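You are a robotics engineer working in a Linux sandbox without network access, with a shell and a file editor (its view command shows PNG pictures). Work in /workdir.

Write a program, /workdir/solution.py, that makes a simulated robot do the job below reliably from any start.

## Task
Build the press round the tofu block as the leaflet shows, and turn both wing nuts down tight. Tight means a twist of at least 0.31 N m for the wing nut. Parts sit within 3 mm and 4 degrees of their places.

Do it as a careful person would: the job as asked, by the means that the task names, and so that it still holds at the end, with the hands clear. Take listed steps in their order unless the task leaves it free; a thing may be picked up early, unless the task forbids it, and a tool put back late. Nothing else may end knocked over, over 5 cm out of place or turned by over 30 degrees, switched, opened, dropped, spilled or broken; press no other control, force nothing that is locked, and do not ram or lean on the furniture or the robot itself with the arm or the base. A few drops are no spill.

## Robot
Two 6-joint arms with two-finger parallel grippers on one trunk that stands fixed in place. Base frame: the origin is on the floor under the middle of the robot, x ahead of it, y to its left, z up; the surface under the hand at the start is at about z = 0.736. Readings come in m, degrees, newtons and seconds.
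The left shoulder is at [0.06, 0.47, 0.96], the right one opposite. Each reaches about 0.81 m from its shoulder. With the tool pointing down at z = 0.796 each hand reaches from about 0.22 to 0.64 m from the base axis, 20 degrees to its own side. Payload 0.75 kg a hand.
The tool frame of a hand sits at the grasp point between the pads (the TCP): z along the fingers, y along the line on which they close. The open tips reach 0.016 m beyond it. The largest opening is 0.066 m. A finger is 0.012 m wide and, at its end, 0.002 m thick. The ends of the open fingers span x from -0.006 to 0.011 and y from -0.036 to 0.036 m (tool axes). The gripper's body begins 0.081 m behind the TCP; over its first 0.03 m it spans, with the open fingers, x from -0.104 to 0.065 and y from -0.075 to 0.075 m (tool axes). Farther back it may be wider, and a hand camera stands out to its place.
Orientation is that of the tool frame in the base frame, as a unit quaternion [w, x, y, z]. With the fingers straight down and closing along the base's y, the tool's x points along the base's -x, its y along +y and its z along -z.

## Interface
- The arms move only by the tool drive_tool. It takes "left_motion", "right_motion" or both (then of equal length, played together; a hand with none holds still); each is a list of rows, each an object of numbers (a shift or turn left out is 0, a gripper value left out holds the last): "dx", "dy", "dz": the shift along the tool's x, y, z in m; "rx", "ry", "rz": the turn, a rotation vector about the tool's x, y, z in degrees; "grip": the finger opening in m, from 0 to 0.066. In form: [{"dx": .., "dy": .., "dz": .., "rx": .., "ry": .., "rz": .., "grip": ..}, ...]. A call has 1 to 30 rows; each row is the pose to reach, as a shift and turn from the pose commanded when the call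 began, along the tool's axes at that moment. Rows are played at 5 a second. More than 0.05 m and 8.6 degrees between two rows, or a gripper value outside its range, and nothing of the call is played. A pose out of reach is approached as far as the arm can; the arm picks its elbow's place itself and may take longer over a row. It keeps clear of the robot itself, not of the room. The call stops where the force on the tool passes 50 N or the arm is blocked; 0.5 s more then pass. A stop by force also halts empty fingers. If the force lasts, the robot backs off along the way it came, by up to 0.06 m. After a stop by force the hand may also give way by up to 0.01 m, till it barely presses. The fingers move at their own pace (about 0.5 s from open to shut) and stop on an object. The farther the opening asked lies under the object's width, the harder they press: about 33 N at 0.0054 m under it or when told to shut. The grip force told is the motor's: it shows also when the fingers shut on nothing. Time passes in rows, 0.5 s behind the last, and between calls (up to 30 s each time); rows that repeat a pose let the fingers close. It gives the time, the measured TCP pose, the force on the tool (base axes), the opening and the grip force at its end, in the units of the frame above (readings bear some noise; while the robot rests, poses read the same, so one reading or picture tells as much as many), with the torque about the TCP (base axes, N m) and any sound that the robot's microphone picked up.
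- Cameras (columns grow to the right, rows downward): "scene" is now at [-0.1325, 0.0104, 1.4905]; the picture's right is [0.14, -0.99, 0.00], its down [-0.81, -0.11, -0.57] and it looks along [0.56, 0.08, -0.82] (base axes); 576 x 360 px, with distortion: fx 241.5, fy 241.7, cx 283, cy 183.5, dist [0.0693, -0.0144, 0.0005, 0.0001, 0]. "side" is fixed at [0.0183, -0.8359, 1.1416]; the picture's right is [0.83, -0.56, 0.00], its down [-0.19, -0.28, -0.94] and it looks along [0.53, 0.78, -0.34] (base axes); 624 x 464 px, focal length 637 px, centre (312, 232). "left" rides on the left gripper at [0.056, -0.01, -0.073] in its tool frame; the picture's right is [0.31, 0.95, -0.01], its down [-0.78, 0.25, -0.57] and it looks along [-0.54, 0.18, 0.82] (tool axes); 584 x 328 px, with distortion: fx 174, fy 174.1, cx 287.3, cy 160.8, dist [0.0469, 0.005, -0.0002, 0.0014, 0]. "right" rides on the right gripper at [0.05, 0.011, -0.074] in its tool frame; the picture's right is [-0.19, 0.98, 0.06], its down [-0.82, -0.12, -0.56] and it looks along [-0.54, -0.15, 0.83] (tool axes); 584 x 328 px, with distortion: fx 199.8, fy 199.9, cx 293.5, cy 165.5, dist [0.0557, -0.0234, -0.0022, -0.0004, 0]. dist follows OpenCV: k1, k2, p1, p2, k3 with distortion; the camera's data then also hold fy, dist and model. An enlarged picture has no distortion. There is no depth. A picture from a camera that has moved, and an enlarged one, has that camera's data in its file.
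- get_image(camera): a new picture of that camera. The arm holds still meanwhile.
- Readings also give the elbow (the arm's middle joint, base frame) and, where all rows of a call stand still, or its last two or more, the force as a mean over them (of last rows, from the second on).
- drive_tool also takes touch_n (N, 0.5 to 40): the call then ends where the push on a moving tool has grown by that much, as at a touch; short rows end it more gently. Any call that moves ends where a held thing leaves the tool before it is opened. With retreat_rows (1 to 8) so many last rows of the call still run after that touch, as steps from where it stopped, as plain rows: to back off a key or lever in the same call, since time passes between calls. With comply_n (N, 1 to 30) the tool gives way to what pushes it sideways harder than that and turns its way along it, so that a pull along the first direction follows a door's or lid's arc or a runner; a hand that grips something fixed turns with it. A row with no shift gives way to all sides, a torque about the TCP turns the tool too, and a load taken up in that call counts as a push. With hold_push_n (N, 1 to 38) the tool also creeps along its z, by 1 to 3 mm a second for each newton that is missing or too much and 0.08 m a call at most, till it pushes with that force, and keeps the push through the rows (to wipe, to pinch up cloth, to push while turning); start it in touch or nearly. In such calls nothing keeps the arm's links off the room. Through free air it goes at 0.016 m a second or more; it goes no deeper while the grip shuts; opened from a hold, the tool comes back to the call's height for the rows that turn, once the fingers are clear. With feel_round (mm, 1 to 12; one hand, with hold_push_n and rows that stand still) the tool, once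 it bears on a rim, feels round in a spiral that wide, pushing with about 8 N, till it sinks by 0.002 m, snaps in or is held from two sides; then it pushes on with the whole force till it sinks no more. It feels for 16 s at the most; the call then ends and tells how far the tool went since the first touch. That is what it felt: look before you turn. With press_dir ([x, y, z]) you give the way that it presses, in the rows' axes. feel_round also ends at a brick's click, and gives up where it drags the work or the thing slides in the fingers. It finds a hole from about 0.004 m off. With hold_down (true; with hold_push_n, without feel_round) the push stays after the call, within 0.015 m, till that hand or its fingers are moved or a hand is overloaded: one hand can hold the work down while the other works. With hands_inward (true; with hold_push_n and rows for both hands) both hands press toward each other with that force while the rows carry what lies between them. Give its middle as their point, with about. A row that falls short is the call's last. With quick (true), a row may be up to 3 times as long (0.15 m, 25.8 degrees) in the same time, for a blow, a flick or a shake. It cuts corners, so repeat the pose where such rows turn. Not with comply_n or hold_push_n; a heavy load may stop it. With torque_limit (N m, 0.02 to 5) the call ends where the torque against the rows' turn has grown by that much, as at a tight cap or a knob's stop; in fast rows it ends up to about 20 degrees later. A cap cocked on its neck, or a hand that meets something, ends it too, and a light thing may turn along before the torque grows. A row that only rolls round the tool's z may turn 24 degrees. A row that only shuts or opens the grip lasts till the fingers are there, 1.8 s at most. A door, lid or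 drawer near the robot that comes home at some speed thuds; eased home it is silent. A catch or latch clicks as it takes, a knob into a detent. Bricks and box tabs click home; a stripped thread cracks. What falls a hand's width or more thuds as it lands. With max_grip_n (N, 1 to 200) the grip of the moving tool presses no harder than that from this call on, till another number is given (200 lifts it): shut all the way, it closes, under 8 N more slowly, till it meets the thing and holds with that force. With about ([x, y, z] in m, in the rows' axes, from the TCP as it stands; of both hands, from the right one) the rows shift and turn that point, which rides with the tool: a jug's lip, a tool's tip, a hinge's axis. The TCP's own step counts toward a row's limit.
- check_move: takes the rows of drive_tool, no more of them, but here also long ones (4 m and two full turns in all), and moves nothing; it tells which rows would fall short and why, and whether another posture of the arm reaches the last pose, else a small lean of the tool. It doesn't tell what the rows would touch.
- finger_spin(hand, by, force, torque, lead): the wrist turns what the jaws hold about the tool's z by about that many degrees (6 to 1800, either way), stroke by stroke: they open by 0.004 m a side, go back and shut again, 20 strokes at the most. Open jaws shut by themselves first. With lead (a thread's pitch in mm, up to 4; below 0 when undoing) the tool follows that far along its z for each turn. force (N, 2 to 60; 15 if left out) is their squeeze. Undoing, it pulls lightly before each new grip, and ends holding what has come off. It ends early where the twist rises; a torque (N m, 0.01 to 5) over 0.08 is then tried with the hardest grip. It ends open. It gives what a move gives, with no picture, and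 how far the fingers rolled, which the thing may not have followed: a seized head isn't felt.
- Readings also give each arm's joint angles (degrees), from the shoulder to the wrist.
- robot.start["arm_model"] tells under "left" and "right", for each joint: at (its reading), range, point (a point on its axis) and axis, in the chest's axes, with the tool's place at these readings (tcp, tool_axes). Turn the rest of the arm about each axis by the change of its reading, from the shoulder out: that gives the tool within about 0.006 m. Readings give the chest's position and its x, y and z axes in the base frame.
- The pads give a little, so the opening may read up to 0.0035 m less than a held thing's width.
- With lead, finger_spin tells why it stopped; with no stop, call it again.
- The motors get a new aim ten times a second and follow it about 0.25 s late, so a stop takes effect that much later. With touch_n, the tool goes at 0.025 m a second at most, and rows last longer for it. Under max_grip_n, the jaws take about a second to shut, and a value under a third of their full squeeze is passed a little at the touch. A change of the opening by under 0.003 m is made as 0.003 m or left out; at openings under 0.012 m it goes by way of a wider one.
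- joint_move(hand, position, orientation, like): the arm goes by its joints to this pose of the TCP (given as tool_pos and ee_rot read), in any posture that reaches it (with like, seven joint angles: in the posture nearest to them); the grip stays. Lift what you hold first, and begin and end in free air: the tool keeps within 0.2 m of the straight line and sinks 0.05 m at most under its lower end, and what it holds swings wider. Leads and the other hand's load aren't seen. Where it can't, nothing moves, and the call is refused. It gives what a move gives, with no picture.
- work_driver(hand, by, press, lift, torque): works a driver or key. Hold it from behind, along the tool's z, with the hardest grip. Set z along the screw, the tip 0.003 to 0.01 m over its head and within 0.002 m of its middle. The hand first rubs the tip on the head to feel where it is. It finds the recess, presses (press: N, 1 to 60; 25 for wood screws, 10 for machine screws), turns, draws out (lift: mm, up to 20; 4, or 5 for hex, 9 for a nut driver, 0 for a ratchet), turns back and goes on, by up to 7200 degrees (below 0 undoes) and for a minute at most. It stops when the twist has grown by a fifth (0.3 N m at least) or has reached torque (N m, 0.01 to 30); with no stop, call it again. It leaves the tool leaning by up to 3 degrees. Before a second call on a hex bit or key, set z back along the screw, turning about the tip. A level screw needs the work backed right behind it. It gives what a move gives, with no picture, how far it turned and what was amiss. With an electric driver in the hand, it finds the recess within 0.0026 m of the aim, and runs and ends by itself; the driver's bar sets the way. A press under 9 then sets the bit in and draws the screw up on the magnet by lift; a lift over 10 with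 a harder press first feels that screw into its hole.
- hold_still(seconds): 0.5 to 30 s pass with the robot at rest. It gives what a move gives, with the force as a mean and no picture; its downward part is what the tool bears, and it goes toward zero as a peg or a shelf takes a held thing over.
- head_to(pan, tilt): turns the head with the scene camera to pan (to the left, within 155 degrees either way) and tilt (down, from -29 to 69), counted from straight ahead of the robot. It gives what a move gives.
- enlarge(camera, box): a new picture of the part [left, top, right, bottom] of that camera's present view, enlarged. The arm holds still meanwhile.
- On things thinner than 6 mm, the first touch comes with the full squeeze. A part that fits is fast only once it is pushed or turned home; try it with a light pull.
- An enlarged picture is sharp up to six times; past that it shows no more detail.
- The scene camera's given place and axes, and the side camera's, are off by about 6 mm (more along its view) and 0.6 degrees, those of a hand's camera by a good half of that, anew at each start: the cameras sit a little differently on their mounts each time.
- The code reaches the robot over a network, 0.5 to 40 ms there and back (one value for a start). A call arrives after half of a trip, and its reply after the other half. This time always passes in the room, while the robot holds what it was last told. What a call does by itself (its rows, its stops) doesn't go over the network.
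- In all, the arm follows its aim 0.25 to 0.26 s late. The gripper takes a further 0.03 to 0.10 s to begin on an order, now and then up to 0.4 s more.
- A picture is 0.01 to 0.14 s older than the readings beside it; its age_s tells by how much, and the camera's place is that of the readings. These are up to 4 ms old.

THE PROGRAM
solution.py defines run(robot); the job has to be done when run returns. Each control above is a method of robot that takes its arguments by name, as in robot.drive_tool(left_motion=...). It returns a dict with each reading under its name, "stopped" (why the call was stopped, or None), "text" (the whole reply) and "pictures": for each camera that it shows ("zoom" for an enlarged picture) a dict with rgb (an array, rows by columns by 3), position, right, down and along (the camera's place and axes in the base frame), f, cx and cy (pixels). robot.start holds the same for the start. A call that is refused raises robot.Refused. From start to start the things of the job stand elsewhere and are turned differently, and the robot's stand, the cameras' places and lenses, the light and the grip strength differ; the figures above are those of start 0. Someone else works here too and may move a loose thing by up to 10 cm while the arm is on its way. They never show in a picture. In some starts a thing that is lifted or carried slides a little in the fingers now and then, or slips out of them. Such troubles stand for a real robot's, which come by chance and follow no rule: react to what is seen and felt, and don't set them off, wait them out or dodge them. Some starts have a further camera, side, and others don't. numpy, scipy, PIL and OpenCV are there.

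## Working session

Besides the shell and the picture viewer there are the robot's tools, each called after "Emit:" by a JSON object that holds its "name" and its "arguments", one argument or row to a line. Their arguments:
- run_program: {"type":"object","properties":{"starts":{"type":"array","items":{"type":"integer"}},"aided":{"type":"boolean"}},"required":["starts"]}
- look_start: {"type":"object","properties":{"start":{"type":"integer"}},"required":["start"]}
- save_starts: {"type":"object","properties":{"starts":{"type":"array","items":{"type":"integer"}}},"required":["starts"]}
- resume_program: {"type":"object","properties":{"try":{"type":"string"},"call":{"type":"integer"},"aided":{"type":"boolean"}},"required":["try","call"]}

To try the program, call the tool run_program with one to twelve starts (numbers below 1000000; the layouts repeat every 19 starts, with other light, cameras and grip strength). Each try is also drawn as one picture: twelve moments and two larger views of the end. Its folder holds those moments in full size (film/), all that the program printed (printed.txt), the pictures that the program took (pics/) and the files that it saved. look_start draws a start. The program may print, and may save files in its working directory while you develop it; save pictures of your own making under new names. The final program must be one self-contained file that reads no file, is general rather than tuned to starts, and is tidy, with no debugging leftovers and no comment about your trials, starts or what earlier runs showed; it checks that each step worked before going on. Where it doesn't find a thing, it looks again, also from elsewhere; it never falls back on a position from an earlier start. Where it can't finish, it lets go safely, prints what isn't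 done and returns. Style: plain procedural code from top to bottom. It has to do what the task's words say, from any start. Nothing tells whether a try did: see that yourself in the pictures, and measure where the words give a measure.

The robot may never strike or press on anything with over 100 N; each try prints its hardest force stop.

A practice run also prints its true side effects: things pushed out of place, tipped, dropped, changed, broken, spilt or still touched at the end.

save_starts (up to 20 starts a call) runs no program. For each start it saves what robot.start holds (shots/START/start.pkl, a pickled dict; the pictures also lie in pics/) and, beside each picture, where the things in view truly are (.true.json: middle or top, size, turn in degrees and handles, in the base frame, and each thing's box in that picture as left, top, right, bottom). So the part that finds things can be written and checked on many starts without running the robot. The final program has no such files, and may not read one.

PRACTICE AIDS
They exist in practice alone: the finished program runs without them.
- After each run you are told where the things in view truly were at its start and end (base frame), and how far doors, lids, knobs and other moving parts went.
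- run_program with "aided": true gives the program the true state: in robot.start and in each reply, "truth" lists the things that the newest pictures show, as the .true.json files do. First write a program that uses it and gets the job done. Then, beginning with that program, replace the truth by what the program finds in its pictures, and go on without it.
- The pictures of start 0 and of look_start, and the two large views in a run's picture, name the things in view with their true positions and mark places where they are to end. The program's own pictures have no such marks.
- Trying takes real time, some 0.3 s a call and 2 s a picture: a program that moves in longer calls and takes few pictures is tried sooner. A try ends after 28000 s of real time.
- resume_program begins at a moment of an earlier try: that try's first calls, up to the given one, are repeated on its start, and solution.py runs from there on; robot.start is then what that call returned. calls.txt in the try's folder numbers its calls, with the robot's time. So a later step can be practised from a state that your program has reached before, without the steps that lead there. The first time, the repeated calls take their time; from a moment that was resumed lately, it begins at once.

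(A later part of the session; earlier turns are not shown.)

```bash
cd /workdir && cat src/j_base.py src/k_build.py
```

```text
# ---------------------------------------------------------------- bringing the base within reach

def rod_grip(cell, arm, poses):
    """The best grip low on the nearer rod for taking the base through these poses, and its cost."""
    base = cell["base"]
    end = np.sign(base["pose"][:3, 0] @ Y * arm["shoulder"][1])
    grips = pinch_poses(np.r_[end * ROD_X, 0, 45] * cell["size"],
                        *combinations(range(0, 360, 10), (25, 35, 45, 52), [0], (0, 180))) @ shift(Z * 8 * MM)
    costs = sum(hand_costs(arm, pose @ grips, 0.036, obstacles(cell, base) + [dict(base, pose=pose)], 0.012)
                for pose in poses)
    return grips[costs.argmin()], costs.min()


def base_track(cell, goal):
    return np.array([between(cell["base"]["pose"], goal, share) for share in np.linspace(0, 1, 9)])


def best_stand(cell):
    """Where both arms reach over the base best, with the fewest parts in the way there."""
    base, options = cell["base"], []
    yaw = np.sign(yaw_of(base["pose"])) * 90 * DEG
    for y in np.arange(-0.07, 0.011, 0.005):
        track = base_track(cell, level_pose(cell["front"] + (0.126, y, 0), yaw))
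        blockers = [part for part in cell["parts"][1:] if gaps(base["shape"], track[1:], [part]).min() < 8 * MM]
        options.append((len(blockers) + 30 * abs(y + 0.035), track, blockers))
    return min(options, key=lambda option: option[0])[1:]


def pull_base(cell):
    base = cell["base"]
    track, blockers = best_stand(cell)
    for part in blockers:
        group = with_dish(cell, part)
        motions = free_motions(cell, group, [dict(base, pose=pose) for pose in track])
        plan = staging_plan(cell, group, motions, 0)
        print('ASIDE', part['kind'], plan['cost'])
        if not np.isfinite(plan["cost"]):
            raise Failed(f"the {part['kind']} is in the base's way")
        stage(cell, plan)
    grips = []
    for arm in cell["arms"]:
        grip, cost = rod_grip(cell, arm, track[::2])
        if not np.isfinite(cost):
            raise Failed("the rods can't be reached")
        grips.append(grip)
        arm["grip"] = 0.036
        travel(cell, arm, joints_for(arm, shift(Z * HOVER) @ base["pose"] @ grip))
        if not look(cell, arm, base, [3 * MM, 3 * MM, 0, 0, 0, 2 * DEG]):
            raise Failed("the base is not where it was")
        move_straight(cell, arm, base["pose"] @ grip, 8 * MM)
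        set_grip(cell, arm, 0, 15)
    follow(cell, [(arm, joints_for(arm, track[1:] @ grip)) for arm, grip in zip(cell["arms"], grips)], 6 * MM, False)
    base["pose"] = shift(np.mean([difference(track[-1] @ grip, hand_pose(arm))[:3] * [1, 1, 0]
                                  for arm, grip in zip(cell["arms"], grips)], 0)) @ track[-1]
    for arm in cell["arms"]:
        set_grip(cell, arm, 0.036)
        rise(cell, arm)
    if not look(cell, cell["arms"][1], base, [6 * MM, 6 * MM, 0, 0, 0, 3 * DEG]):
        raise Failed("the base did not follow")
    cell["pulled"] = True


# ---------------------------------------------------------------- building the press

# In the leaflet's order: a part's places on the base (x, y, z in mm, and its turn), how far above them it starts to
# engage, and the boards that it has to line up with.
STEPS = {"tofu": ([(0, 0, BED, 0)], 0, ()),
         "narrow side": ([(0, y, DECK, 0) for y in (0.35 - SIDE_Y, SIDE_Y - 0.35)], 0, ()),
         "wide end": ([(x, 0, DECK, 90) for x in (-END_X, END_X)], 20, ("narrow side",)),
         "wide side": ([(0, y, DECK + 20, 0) for y in (-SIDE_Y, SIDE_Y)], 20, ("wide end",)),
         "narrow end": ([(x, 0, DECK + 40, 90) for x in (-END_X, END_X)], 20, ("wide side",)),
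         "plate": ([(0, 0, BED + TOFU, 0)], 18, ("wide side", "narrow end")),
         "bar": ([(0, 0, BED + TOFU + PLATE, 0)], 40, ()),
         "collar": ([(x, 0, BED + TOFU + PLATE + BAR, 0) for x in (-ROD_X, ROD_X)], 22, ()),
         "nut": ([(x, 0, BED + TOFU + PLATE + BAR + COLLAR, 90) for x in (-ROD_X, ROD_X)], 12, ())}
TOLERANCES = {"tofu": 1.6 * MM, "narrow side": 1.3 * MM, "wide end": 2 * MM, "plate": 1.5 * MM}


def free_places(cell, kind):
    return [place for place in STEPS[kind][0] if all(part["place"] != place for part in cell["built"])]


def place_pose(cell, place):
    return cell["base"]["pose"] @ level_pose(np.array(place[:3]) * cell["size"], place[3] * DEG)


def seat_pose(cell, kind, place):
    """Where a part is lowered. This follows the boards that are there; the first boards land clear of the bed."""
    seat = shift(outward(cell, place) * 2.3 * MM * (kind == "narrow side")) @ place_pose(cell, place)
    posts = carry_points(cell["base"]["pose"], np.array(box_corners((-END_X, -SIDE_Y, 0), (END_X, SIDE_Y, 0))[::2])
                         * cell["size"]) * [1, 1, 0] + Z * seat[2, 3]
    rates, moves = [], []
    for board in (part for part in cell["built"] if part["kind"] in STEPS[kind][2]):
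        own = place_pose(cell, board["place"])
        motion = twist(offset_from(board["pose"], own), own[:3, 3])
        for post in posts:
            on_board, on_seat = (abs(carry_points(inverse(pose), post)[1]) < 5 * MM for pose in (own, seat))
            if on_board and (on_seat or kind == "plate"):
                rates.append(np.c_[X, Y, np.cross(Z, post - seat[:3, 3])][:2])
                moves.append((carry_points(motion, post) - post)[:2])
    if rates:
        x, y, yaw = np.linalg.lstsq(np.concatenate(rates), np.concatenate(moves))[0]
        seat = twist(np.r_[x, y, 0, 0, 0, yaw], seat[:3, 3]) @ seat
    return seat


def aims_for(cell, kind):
    """The ways in which a part may be put into a free place, each with a cost."""
    turns = [turn(Z * yaw * DEG) for yaw in range(0, 360, 90 if kind == "collar" else 180)]
    return [dict(place=place, turn=yaw, pose=place_pose(cell, place) @ yaw, hover=approach(cell, kind, place)[0, 2])
            for place in free_places(cell, kind) for yaw in turns]


def outward(cell, place):
    return cell["base"]["pose"][:3, :3] @ unit(np.r_[place[:2], 0])


def approach(cell, kind, place):
    """The shifts from a seat at which a part stops on its way in. The lowest boards come down wide of the tofu."""
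    entry = STEPS[kind][1]
    stops = [(52, 9), (entry + 10, 4)] if place[2] == DECK else [(entry + 18, 0), (entry + 9, 0)]
    return np.array(stops + [(entry + 3, 0)]) @ [Z, outward(cell, place)] * cell["size"]


def lower_into(cell, arm, pose, height):
    """Lowers the load to that height over the pose. Where it catches, it is rubbed round, lifted and tried again.

    A wide end is only tried straight, as rubbing would roll the loose boards under it over.
    """
    goal, ends = pose @ inverse(arm["hold"]), load_ends(arm)
    aim, radius = goal, 0 if arm["held"]["kind"] == "wide end" else 1.2 * MM
    for way in [0 * X] * 3 + [X, -X, Y, -Y, 0 * X] * (radius > 0):
        caught = sink(cell, arm, aim, ends, height + 0.5 * MM)
        if caught < height + 2.5 * MM:
            return True
        steer(cell, arm, goal, ends, 0, radius)
        print('      rub', difference(goal, hand_pose(arm)) / U6)
        if height_over(arm, goal, ends) > caught - 1.5 * MM:
            aim = shift(way * radius) @ goal
            line_up(cell, arm, shift(Z * (caught + 2.5 * MM)) @ aim, ends, 0.8 * MM, False)
    return False


def best_aim(cell, arm, width):
    part = arm["held"]
    aims = aims_for(cell, part["kind"])
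    costs = place_costs(cell, arm, part, aims, inverse(arm["hold"])[None], width)[:, 0]
    if not np.isfinite(costs.min()):
        raise Failed(f"the {part['kind']} sits badly in the fingers")
    if part["kind"] == "nut":
        costs += [0.5 * joints_for(arm, aim["pose"] @ inverse(arm["hold"]))[5] for aim in aims]
    print('   aim', aims[costs.argmin()]['place'], costs.min())
    return aims[costs.argmin()]


def bring_over(cell, arm, aim, stops):
    """Takes the load to one stop over its seat after the other, by sight."""
    for stop in stops:
        check_load(cell, arm)
        seat = seat_pose(cell, arm["held"]["kind"], aim["place"]) @ aim["turn"]
        line_up(cell, arm, shift(stop) @ seat @ inverse(arm["hold"]), load_ends(arm),
                0.7 * MM + 0.15 * length(stop - stops[-1]))
    return seat


def press_view(cell):
    return scene_view(cell, carry_points(cell["base"]["pose"], 1.1 * cell["base"]["shape"]["corners"]))


def check_seat(cell, arm, part):
    """Checks that the part sits down in its place. Where the hand's camera doubts that, the head's one decides."""
    seen = look(cell, arm, part, np.r_[[1.5 * MM] * 3, 2 * DEG, DEG, DEG], part["pose"][:3, :3])
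    seat = turned_like(place_pose(cell, part["place"]), part["pose"])
    offset = difference(seat, part["pose"])
    print('   PLACED', part["kind"], offset / U6)
    if seen and carry_points(part["pose"], part_ends(part))[:, 2].max() < seat[2, 3] + 3 * MM and length(offset[:3]) < 0.015:
        part["pose"] = twist(offset * [1, 1, 0, 0, 0, 1], seat[:3, 3]) @ seat
        return
    park(cell)
    doubted, part["pose"] = part["pose"], seat
    if not refit(cell, [press_view(cell)], [part], MM, DEG) or part["match"] < 0.85 or astray(cell, part) > 2.5 * MM:
        part["pose"] = doubted
        raise Failed(f"the {part['kind']} does not sit down in its place")


def settle(cell, arm, place):
    """Slides the load, which is at its seat, exactly into its place and lets go. The plate is kept off the tofu."""
    part = arm["held"]
    if part["kind"] in TOLERANCES and see_load(cell, arm):
        goal, ends = turned_like(place_pose(cell, place), part["pose"]) @ inverse(arm["hold"]), load_ends(arm)
        height = height_over(arm, goal, ends)
        if part["kind"] == "plate" and height < 0.5 * MM:
            step_to(cell, arm, shift(Z * (2 * MM - height)) @ hand_pose(arm), ends, False)
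        if abs(level_misses(arm, goal, ends)).max() > 3.5 * MM:
            step_to(cell, arm, goal, ends, False)
        centre(cell, arm, goal, ends, 0.45 * TOLERANCES[part["kind"]], 1)
    let_go(cell, arm, 0.055)
    part["place"] = place
    check_seat(cell, arm, part)


def seat_part(cell, arm, aim, seat):
    """Lowers the load into the seat, draws it to the true place once it has engaged, and sets it down there.

    What the tofu bears is let go just before it touches, so that it doesn't drag the tofu along.
    """
    kind = arm["held"]["kind"]
    if STEPS[kind][2]:
        if not lower_into(cell, arm, seat, 5.5 * MM):
            return False
        seat = place_pose(cell, aim["place"]) @ aim["turn"]
        centre(cell, arm, seat @ inverse(arm["hold"]), load_ends(arm), 1.2 * MM, 0.5)
    if not lower_into(cell, arm, seat, 2 * MM * (kind in ("plate", "bar", "collar"))):
        return False
    settle(cell, arm, aim["place"])
    return True


def put_in(cell, arm, grip):
    part = arm["held"]
    aim = best_aim(cell, arm, grip["width"])
    stops = approach(cell, part["kind"], aim["place"])
    travel(cell, arm, joints_for(arm, shift(stops[0]) @ aim["pose"] @ inverse(arm["hold"])))
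    for _ in range(3 if part["kind"] == "nut" else 2):
        seat = bring_over(cell, arm, aim, stops[1:])
        if start_nut(cell, arm, aim) if part["kind"] == "nut" else seat_part(cell, arm, aim, seat):
            cell["built"].append(part)
            return
    raise Failed(f"the {part['kind']} does not go into its place")


def astray(cell, part, ends=1.0):
    """How far a built part is from its place, at that share of the way from its middle to its farther end."""
    seat, points = turned_like(place_pose(cell, part["place"]), part["pose"]), ends * part_ends(part)
    return np.linalg.norm(carry_points(part["pose"], points) - carry_points(seat, points), axis=1).max()


def unbuild(cell, part):
    """Counts the part and all that rests on it as not built. Tells whether that can be, which a nut on top forbids."""
    later = list(STEPS)[list(STEPS).index(part["kind"]) + 1:]
    on_top = [other for other in cell["built"] if other["kind"] in later
              and (part["kind"] != "collar" or other["place"][0] == part["place"][0])]
    free = all(other["kind"] != "nut" for other in on_top)
    cell["built"] = [other for other in cell["built"] if not (free and among(other, on_top + [part]))]
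    return free


def measure_press(cell):
    """Measures the press part by part. Gives the views by which it did."""
    views, press = [press_view(cell)], press_parts(cell)
    if not refit_press(cell, views):
        raise Failed("the press is not where it was")
    freedoms = [sliding(part, 0.7 * MM, 0.6 * DEG) for part in press if not covered(cell, part)]
    freedoms[0]["members"] += [part for part in press if covered(cell, part)]
    freedoms.append(freedom(frame_parts(cell), cell["base"]["pose"][:3, 3], [0.7 * MM, 0.7 * MM, 0, 0, 0, 0.3 * DEG]))
    fit(views, press, freedoms, loose_parts(cell))
    return views


def inspect(cell):
    """Measures the press with the arms away. A part that has left its place is looked for."""
    park(cell)
    views = measure_press(cell)
    for part in [part for part in cell["built"][::-1] if part["match"] < 0.8 and part["seen"] > 32
                 and not covered(cell, part)]:
        faint = part["match"] < 0.5 and part["kind"] != "nut"
        print('  DOUBT', part['kind'], part['match'], part['seen'])
        if not refit(cell, views, [part], 2 * MM, 1.5 * DEG) and faint and unbuild(cell, part):
            forget_part(cell, part)
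            raise Failed(f"the {part['kind']} has left its place")


def best_grip(cell, part, which):
    """The best plan for taking the part where it is by a grip with that property."""
    grips, plans = grips_on(cell, part), []
    for arm in cell["arms"]:
        options = pick_options(cell, arm, part, subset(grips, grips[which]))
        plans += [dict(cost=cost, arm=arm, grip=subset(options, 0)) for cost in options["cost"][:1]]
    return cheapest(plans)


def straighten(cell):
    """Measures the press, and sets right the lowest parts for as long as nothing holds them in their places.

    If the tofu has shifted under the upper boards, these are taken off again, once.
    """
    for lap in range(4):
        inspect(cell)
        print('  INSPECT', *['%s %.2f %s' % (p['kind'][::7], p['match'], (offset_from(p['pose'], place_pose(cell, p['place'])) / U6)[[0, 1, 5]]) for p in cell['built']])
        if 5 < len(cell["built"]) < 10 and astray(cell, cell["built"][0]) > 2.9 * MM and not cell["rebuilt"]:
            cell.update(rebuilt=True, built=cell["built"][:5])
            clear_press(cell)
        count = len(cell["built"])
        movable = cell["built"][:3 if count < 5 else int(count == 5)] + cell["built"][9:] * (count == 10)
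        strays = [part for part in movable if astray(cell, part) > TOLERANCES[part["kind"]] * (1 + 0.2 * lap)]
        plan = best_grip(cell, strays[0], "placing") if strays else dict(cost=np.inf)
        if not np.isfinite(plan["cost"]):
            return
        print('ADJUST', strays[0]['kind'], '%.1f' % plan['cost'], plan['arm']['side'], gd(plan['grip']))
        take_hold(cell, plan["arm"], strays[0], plan["grip"], grip_force(cell, strays[0]))
        settle(cell, plan["arm"], strays[0]["place"])


def clear_press(cell):
    """Takes off whatever lies on the press without being in a place, from the top down."""
    for part in sorted(loose_parts(cell), key=lambda part: -centre_of(part)[2]):
        if centre_of(part)[2] > TABLE + DECK * MM and gaps(part["shape"], [part["pose"]], press_parts(cell))[0] < 0.025:
            plan = best_grip(cell, part, "balanced")
            if not np.isfinite(plan["cost"]):
                raise Failed(f"the {part['kind']} can't be taken off the press")
            print('CLEAR', part['kind'], '%.1f' % plan['cost'], plan['arm']['side'], gd(plan['grip']))
            pick_up(cell, plan["arm"], part, plan["grip"])
            put_away(cell, plan["arm"], part["pose"])


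def build_in(cell, kind):
    clear_press(cell)
    straighten(cell)
    park(cell)
    cell["press view"] = press_view(cell)
    for _ in range(7):
        aims = aims_for(cell, kind)
        plan = cheapest(plan_transfer(cell, part, aims) for part in loose_parts(cell) if part["kind"] == kind)
        if not np.isfinite(plan["cost"]):
            raise Failed(f"no {kind} is found where a hand can take it")
        print('PLAN', plan['part']['kind'], '%.1f' % plan['cost'], plan['arm']['side'], gd(plan['grip']) if 'grip' in plan else 'DRAG', (plan['slide'], difference(plan['part']['pose'], plan['spot']) / U6) if 'spot' in plan else '')
        if "drag" in plan:
            drag(cell, plan)
        elif "spot" in plan:
            stage(cell, plan)
        elif fallen(plan["part"]):
            stage(cell, dict(plan, spot=plan["part"]["pose"], slide=False))
        else:
            pick_up(cell, plan["arm"], plan["part"], plan["grip"])
            put_in(cell, plan["arm"], plan["grip"])
            return
    raise Failed(f"the {kind} could not be brought within reach")
```

```bash
cd /workdir && cat src/n_run.py src/l_nuts.py
```

```text
# ---------------------------------------------------------------- the whole job

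def dish_offset(cell):
    """How far the dish was slid and turned, as a share of what is allowed."""
    offsets = [offset_from(dish["pose"], dish["home"]) for dish in parts_of(cell, "dish") if "home" in dish]
    return max((max(length(offset[:2]) / 0.05, abs(offset[5]) / (30 * DEG)) for offset in offsets), default=0)


def return_dish(cell):
    cell["dish moves"] += 1
    review(cell)
    dish = parts_of(cell, "dish")[0]
    home = turned_like(dish["home"], dish["pose"])
    x, y, yaw = combinations(*[(-1, -0.5, 0, 0.5, 1)] * 3)
    spots = np.array([twist(offset, home[:3, 3]) @ home for offset in np.c_[x, y, 0 * x, np.outer(yaw, Z) * 12] * 0.02])
    costs = np.where(gaps(dish["shape"], spots, obstacles(cell, dish)) > 4 * MM, x ** 2 + y ** 2 + yaw ** 2, np.inf)
    plan = staging_plan(cell, [dish], spots @ inverse(dish["pose"]), costs)
    if not np.isfinite(plan["cost"]):
        raise Failed("the dish can't be put back")
    print('DISH', plan['cost'], gd(plan['grip']), difference(plan['spot'], home) / U6)
    stage(cell, plan)


def steps_left(cell):
    """What is not done yet, in its order."""
    done = {"survey": cell["fixtures"], "base": cell["pulled"], **{kind: not free_places(cell, kind) for kind in STEPS},
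            "dish": dish_offset(cell) < 0.72 or cell["dish moves"] > 2,
            "tightening": sum(nut["resisted"] > 1 for nut in built_nuts(cell)) == 2}
    return [step for step in done if not done[step]]


def do_step(cell, step, failures):
    if step == "survey":
        survey(cell, (0, 12, -12)[failures % 3])
    elif step == "base":
        pull_base(cell)
    elif step == "dish":
        return_dish(cell)
    elif step == "tightening":
        tighten_nuts(cell)
    else:
        build_in(cell, step)


def free_hand(cell, arm):
    """Stands the load somewhere safe if there still is one, and opens the fingers."""
    part = arm["held"]
    lifted = part and length((part["pose"] - arm["taken_from"])[:3, 3]) > 4 * MM
    if lifted and not among(part, cell["built"]) and part["kind"] != "dish":
        set_grip(cell, arm, 0, grip_force(cell, part))
        if arm["opening"] < 2 * MM:
            arm["held"] = None
        else:
            move_straight(cell, arm, shift(Z * 0.02) @ hand_pose(arm), 5 * MM)
            see_load(cell, arm, 3)
            put_away(cell, arm, part["pose"])
    if any(length(centre_of(nut) - hand_pose(arm)[:3, 3]) < 0.025 for nut in built_nuts(cell)):
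        set_grip(cell, arm, OPEN)
        rise(cell, arm)
    elif arm["held"] or arm["grip"] == 0:
        let_go(cell, arm)


def recover(cell):
    """Frees the hands and looks at everything anew. The part that was last handled is searched for afresh."""
    for arm in cell["arms"]:
        free_hand(cell, arm)
    for part, pose in cell.pop("last grips", ()):
        cell["failed grips"].append((part["kind"], pose))
        if part["kind"] != "dish" and not among(part, cell["built"]):
            forget_part(cell, part)
    review(cell)
    inspect(cell)


def withdraw(cell, arm):
    """Frees the hand and takes it away from the work."""
    for _ in range(3):
        try:
            free_hand(cell, arm)
            park(cell, *(other for other in cell["arms"] if other is not arm))
            return
        except (Failed, cell["robot"].Refused) as trouble:
            print(f"Trouble in letting go: {trouble}.")


def report(cell):
    faults = steps_left(cell) + [f"the {part['kind']} is {astray(cell, part, 0) / MM:.0f} mm off its place"
                                 for part in cell["built"] if astray(cell, part, 0) > 3 * MM]
    faults += ["the dish is not back in its place"] * int(dish_offset(cell) > 1)
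    print(f"Not done: {', '.join(faults)}." if faults else "The press is built and both nuts are tight.")


def new_cell(robot):
    """All that is known about the robot and the things on the table."""
    return {"robot": robot, "arms": [new_arm(robot.start, side) for side in SIDES], "parts": [], "built": [],
            "fixtures": [], "failed grips": [], "pulled": False, "rebuilt": False, "dish moves": 0}


def run(robot):
    """Does step after step. Where one fails, it frees the hands, looks at everything anew and goes on from there."""
    cell, failures = new_cell(robot), 0
    for _ in range(70):
        try:
            if failures and "survey" not in steps_left(cell):
                recover(cell)
            do_step(cell, steps_left(cell)[0], failures)
            failures = 0
        except (Failed, robot.Refused) as trouble:
            print(f"Trouble: {trouble}.")
            failures += 1
        if failures > 5 or not steps_left(cell):
            break
    for arm in cell["arms"]:
        withdraw(cell, arm)
    report(cell)



# ---------------------------------------------------------------- the wing nuts
# Under a slanting bar the tofu and the plate creep aside, so both nuts start turned alike and get the same turns.
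# While they run free, the fingers' edges push the wings round, which hardly stirs the press. Near their seats they are
# turned together by the wing tips, a grip that slips before it does harm. In the end the edges slowly push them tight.

TIGHT, FRICTION = 0.31, 0.55
WANTED_TWIST, IDLE_TWIST, TWIST_PER_ANGLE = TIGHT + FRICTION, 0.17, 0.41 / DEG
FEED, NEARLY_DOWN = 1.25 / (2 * np.pi), 1.8 * MM
ROD_TIP = ROD_TOP - (BED + TOFU + PLATE + BAR + COLLAR)
EDGE_LEAD = 40 * DEG
# The openings in mm to which the fingers close on a nut: quickly, gently, firmly.
BY_EDGES, BY_TIPS, BY_HUB = (24, 24, 24), (WING_SPAN + 10, WING_SPAN - 9, WING_SPAN - 9), (26.5, 13.5, 13.5)


def built_nuts(cell):
    return [part for part in cell["built"] if part["kind"] == "nut"]


def nut_height(cell, nut):
    return (nut["pose"] - place_pose(cell, nut["place"]))[2, 3]


def heading_of(joints):
    return joints[5] - joints[0]


def wing_grip(nut):
    return nut["pose"] @ level_pose(Z * (TIP + 5) * MM, 90 * DEG) @ turn(Y * np.pi)


def wing_heading(nut, near):
    """The heading, near the given one, at which the hand closes on the wing tips."""
    return near + wrap(heading_of(joints_for(nut["arm"], wing_grip(nut))) - near, np.pi)


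def round_nut(nut, heading):
    return wing_grip(nut) @ turn(Z * (heading - heading_of(joints_for(nut["arm"], wing_grip(nut)))))


def note_turn(nut, heading):
    """Notes that the nut has turned with its hand from that heading on."""
    angle = heading_of(nut["arm"]["joints"]) - heading
    nut["turned"] += angle
    nut["pose"] = nut["pose"] @ level_pose(-Z * FEED * nut["shape"]["size"] * angle, -angle)


def roll_hands(cell, nuts, headings, pace=19 * DEG, **options):
    """Rolls the nuts' hands to these headings. Tells whether they got there."""
    arms = [nut["arm"] for nut in nuts]
    turns = [(heading - heading_of(arm["command"])) * np.eye(6)[5] for arm, heading in zip(arms, headings)]
    shares = np.linspace(0, 1, int(np.abs(turns).max() / pace) + 2)[1:, None]
    try:
        play(cell, [(arm, arm["command"] + shares * whole) for arm, whole in zip(arms, turns)], **options)
    except Failed:
        return False
    return True


def start_nut(cell, arm, aim):
    """Sets the nut on the tip of its rod and turns it as far as the wrist goes. Tells whether it resists a light pull."""
    nut, middle = arm["held"], [arm["hold"][:3, 3]]
    nut.update(place=aim["place"], arm=arm, turned=0, starts=[], seated=False, resisted=0)
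    headings = heading_of(arm["command"]) + np.linspace(0, HIGHEST[5] - arm["command"][5], 6)
    for heading in [*headings, None]:
        seat = level_pose(place_pose(cell, nut["place"])[:3, 3], yaw_of(hand_pose(arm) @ arm["hold"]))
        goal = seat @ inverse(arm["hold"])
        if heading is not None:
            height = sink(cell, arm, goal, middle, 5 * MM)
            print('   start', height / MM)
            steer(cell, arm, goal, middle, 0, 1.2 * MM * (height > (ROD_TIP - 0.5) * cell["size"]))
            roll_hands(cell, [nut], [heading], 8 * DEG)
    note_turn(nut, headings[0])
    rest = hand_pose(arm)
    step_to(cell, arm, shift(Z * 6 * MM) @ rest, middle, False)
    see_load(cell, arm, 2)
    print('   PULL %.1f %.1f seen %.1f' % (height_over(arm, goal, middle) / MM, height_over(arm, rest, middle) / MM, nut_height(cell, nut) / MM), cell['robot'].last[arm['side'] + '_contact_force'])
    lifted = height_over(arm, rest, middle) > 3 * MM
    if nut_height(cell, nut) > (ROD_TIP + (0.3 if lifted else 3)) * cell["size"]:
        step_to(cell, arm, shift(Z * 0.02) @ goal, middle)
        roll_hands(cell, [nut], headings[:1])
        return False
    step_to(cell, arm, shift(Z * MM) @ rest, middle, False)
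    set_grip(cell, arm, OPEN)
    arm["held"] = None
    look_at_nut(cell, nut)
    rise(cell, arm)
    return True


def look_at_nut(cell, nut, trust=1.0):
    """Sees how the nut is turned and at what height it must have started. Its height is corrected by that share."""
    axis, height, yaw = place_pose(cell, nut["place"])[:2, 3], nut["pose"][2, 3], yaw_of(nut["pose"])
    for guess in yaw + np.r_[0, 45, -45, 90] * DEG:
        nut["pose"] = level_pose(np.r_[axis, height], guess)
        if look(cell, nut["arm"], nut, [0.3 * MM, 0.3 * MM, 1.5 * MM, 0, 0, 6 * DEG]) and nut["match"] > 0.72:
            print('   NUT h %.2f' % (nut_height(cell, nut) / MM), nut['arm']['side'], 'base', cell["base"]["pose"][:2, 3] / MM, '%.1f' % (yaw_of(cell["base"]["pose"]) / DEG))
            nut["turned"] += wrap(yaw - yaw_of(nut["pose"]), np.pi)
            nut["starts"].append(nut_height(cell, nut) + FEED * cell["size"] * nut["turned"])
            nut["pose"] = shift(Z * (1 - trust) * (height - nut["pose"][2, 3])) @ nut["pose"]
            return
    nut["pose"] = level_pose(np.r_[axis, height], yaw)
    raise Failed("a nut is not seen on its rod")


def centre_on(cell, nut):
    arm = nut["arm"]
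    goal, tips = round_nut(nut, heading_of(arm["joints"])), [Z * 0.01]
    if abs(height_over(arm, goal, tips)) > 1.3 * MM or abs(level_misses(arm, goal, tips)).max() > 2.5 * MM:
        line_up(cell, arm, goal, tips, 1.1 * MM, False)
    else:
        centre(cell, arm, goal, tips, 1.1 * MM, 0.5)


def reach_nut(cell, nut):
    arm = nut["arm"]
    arm["grip"] = OPEN
    travel(cell, arm, joints_for(arm, shift(Z * HOVER) @ round_nut(nut, 0)))
    look_at_nut(cell, nut)
    line_up(cell, arm, shift(Z * 4 * MM) @ round_nut(nut, 0), [FINGERTIP], 2 * MM)
    centre_on(cell, nut)


def compare_nuts(cell, nuts):
    """Looks at the nuts from opposite sides, which cancels much of the error in their heights."""
    for heading in (-90 * DEG, 90 * DEG):
        roll_hands(cell, nuts, [heading, heading])
        for nut in nuts:
            look_at_nut(cell, nut)


def set_fingers(cell, nuts, openings, force=200):
    for nut, opening in zip(nuts, openings):
        nut["arm"]["grip"] = opening
    play(cell, [(nut["arm"], [nut["arm"]["command"]] * (4 if force < 10 else 1)) for nut in nuts], max_grip_n=force)


def take_nuts(cell, nuts, grips):
    """Closes the hands round the nuts without jolting the press. A grip is a heading and the openings."""
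    roll_hands(cell, nuts, [heading for heading, _ in grips])
    for nut in nuts:
        centre_on(cell, nut)
    for openings, force in zip(np.transpose([openings for _, openings in grips]), (200, 5, 200)):
        set_fingers(cell, nuts, openings * cell["size"], force)


def release_nuts(cell, nuts):
    """Opens the hands, turns their brackets out of each other's way if need be, and measures the press."""
    set_fingers(cell, nuts, [OPEN, OPEN])
    if np.ptp([heading_of(arm["joints"]) for arm in cell["arms"]]) > 30 * DEG:
        roll_hands(cell, nuts, [0, 0])
    measure_press(cell)
    for nut in nuts:
        look_at_nut(cell, nut, 0.4)


def holding_heading(nut):
    """The heading at which a hand holds the press still by this nut, with its bracket turned from the other hand."""
    away = -45 * DEG * np.sign(nut["arm"]["shoulder"][1])
    return np.clip(wing_heading(nut, away + 90 * DEG) - 90 * DEG, away - 60 * DEG, away + 60 * DEG)


def plate_drift(cell):
    """How far the plate is off its place along the bar."""
    return (inverse(cell["base"]["pose"]) @ parts_of(cell, "plate")[0]["pose"])[0, 3]


def note_lags(cell, nuts, drift):
    """Notes the angle by which each nut is behind, by its turns and by how plainly higher it started than the other.

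    The plate creeps toward the lower nut, so the one that it has left is to lead.
    """
    starts = np.array([np.mean(nut["starts"]) for nut in nuts])
    print('  STARTS %.2f' % ((starts[0] - starts[1]) * np.sign(nuts[1]["place"][0]) / MM))
    for nut, higher in zip(nuts, starts - starts.mean()):
        late = (higher - np.clip(higher, -0.15 * MM, 0.15 * MM)) / (FEED * cell["size"])
        nut["lag"] = late - nut["turned"] - np.sign(nut["place"][0]) * np.clip(24 * drift / MM, -100, 100) * DEG


def roll_to_seat(cell, nuts, firsts, last, pace, limit):
    """Turns the nuts from their first headings to the last, or till the twist has grown by that limit."""
    stopped = not roll_hands(cell, nuts, [last, last], pace, torque_limit=limit)
    for nut, first in zip(nuts, firsts):
        nut["seated"] = stopped
        note_turn(nut, first)


def twirl(cell, nuts):
    """Pushes the first nut, which runs free, round by up to half a turn."""
    touch = wing_heading(nuts[0], EDGE_LEAD) - EDGE_LEAD
    print('  STROKE t%.0f' % cell['robot'].last['time'], *['%.2f%s' % (nut_height(cell, n) / MM, '*' * (n is nuts[0])) for n in built_nuts(cell)], 'twirl', *['%.0f' % (n['turned'] / DEG) for n in built_nuts(cell)])
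    take_nuts(cell, nuts[:1], [(touch - 22 * DEG, BY_EDGES)])
    roll_to_seat(cell, nuts[:1], [touch], 108 * DEG, 10 * DEG, 0.3)
    release_nuts(cell, nuts[:1])


def turn_down(cell, nuts, level):
    """Turns the first nut by up to half a turn or till it seats. The other hand does the same, or holds the press."""
    headings = [wing_heading(nut, -12 * DEG) for nut in nuts]
    both = level and np.ptp(headings) < 30 * DEG and not nuts[1]["seated"]
    print('  STROKE t%.0f' % cell['robot'].last['time'], *['%.2f%s' % (nut_height(cell, n) / MM, '*' * bool(both or n is nuts[0])) for n in built_nuts(cell)], 'tips', *['%.0f' % (n['turned'] / DEG) for n in built_nuts(cell)])
    take_nuts(cell, nuts, [(headings[0], BY_TIPS), (headings[1], BY_TIPS) if both else (holding_heading(nuts[1]), BY_HUB)])
    if any(abs(nut["arm"]["opening"] - WING_SPAN * cell["size"]) > 5 * MM for nut in nuts[:1 + both]):
        raise Failed("the fingers missed a nut's wings")
    roll_to_seat(cell, nuts[:1 + both], headings, 90 * DEG, 7 * DEG, 0.16)
    release_nuts(cell, nuts)


def push_wings(cell, nut, last):
    """Rolls on in small steps till the wanted twist or that heading is reached. Gives the twist near the end."""
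    arm, twists = nut["arm"], [0]
    log = []  # DEV
    while twists[-1] < WANTED_TWIST and heading_of(arm["command"]) < last and len(twists) < 90:
        step = np.clip((WANTED_TWIST - twists[-1]) / TWIST_PER_ANGLE, 0.5 * DEG, 2 * DEG)
        roll_hands(cell, [nut], [heading_of(arm["command"]) + step])
        twists.append(-arm["twist"])
        log.append('%.1f:%.2f' % ((heading_of(arm["joints"]) - last) / DEG + 45, -arm["twist"]))  # DEV
    print('   WIND', arm['side'], 't%.0f' % cell['robot'].last['time'], *log)
    return max(twists[-4:])


def push_tight(cell, nuts):
    """Pushes the wings of the first nut round, and counts how often in a row it has resisted the wanted twist."""
    (nut, other), base = nuts, cell["base"]
    arm, before = nut["arm"], inverse(base["pose"]) @ nut["pose"]
    touch = wing_heading(nut, 20 * DEG - arm["joints"][0]) - EDGE_LEAD
    take_nuts(cell, nuts, [(touch - 7 * DEG, BY_EDGES), (holding_heading(other), BY_HUB)])
    reached = push_wings(cell, nut, touch + 45 * DEG)
    nut["seated"] = reached > IDLE_TWIST
    note_turn(nut, touch)
    roll_hands(cell, [nut], [heading_of(arm["command"]) - 5 * DEG])
    release_nuts(cell, nuts)
    if abs(wrap(yaw_of(inverse(base["pose"] @ before) @ nut["pose"]), np.pi)) > 7 * DEG:
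        nut["resisted"], other["resisted"] = 0, min(other["resisted"], 1)
    nut["resisted"] = nut["resisted"] + 1 if reached >= WANTED_TWIST else 0
    print('   PUSHED', arm['side'], '%.0f' % (yaw_of(inverse(base["pose"] @ before) @ nut["pose"]) / -DEG), nut['resisted'])


def tighten_nuts(cell):
    """Runs the nuts down and tightens them in turn, till each has resisted twice without moving on."""
    inspect(cell)
    nuts, drifts = built_nuts(cell), [plate_drift(cell)] * 2
    for nut in nuts:
        reach_nut(cell, nut)
    compare_nuts(cell, nuts)
    while min(nut["resisted"] for nut in nuts) < 2:
        if len(drifts) > 60:
            raise Failed("the nuts don't get tight")
        note_lags(cell, nuts, drifts[-1] + 1.5 * (drifts[-1] - drifts[-2]))
        nuts.sort(key=lambda nut: (nut["resisted"], -nut["lag"]))
        if nuts[0]["seated"]:
            push_tight(cell, nuts)
        elif nuts[1]["seated"] or np.mean([nut_height(cell, nut) for nut in nuts]) < NEARLY_DOWN:
            turn_down(cell, nuts, nuts[0]["lag"] - nuts[1]["lag"] < 110 * DEG)
        else:
            twirl(cell, nuts)
        drifts.append(plate_drift(cell))
        print('  PLATE t%.0f' % cell['robot'].last['time'], *['%s %.2f/%d %.2f %.2f' % (p['kind'], p['match'], p['seen'], *(inverse(cell["base"]["pose"]) @ p['pose'])[:2, 3] / MM) for p in parts_of(cell, 'plate') + parts_of(cell, 'bar')])
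    for nut in nuts:
        rise(cell, nut["arm"])
    inspect(cell)
```

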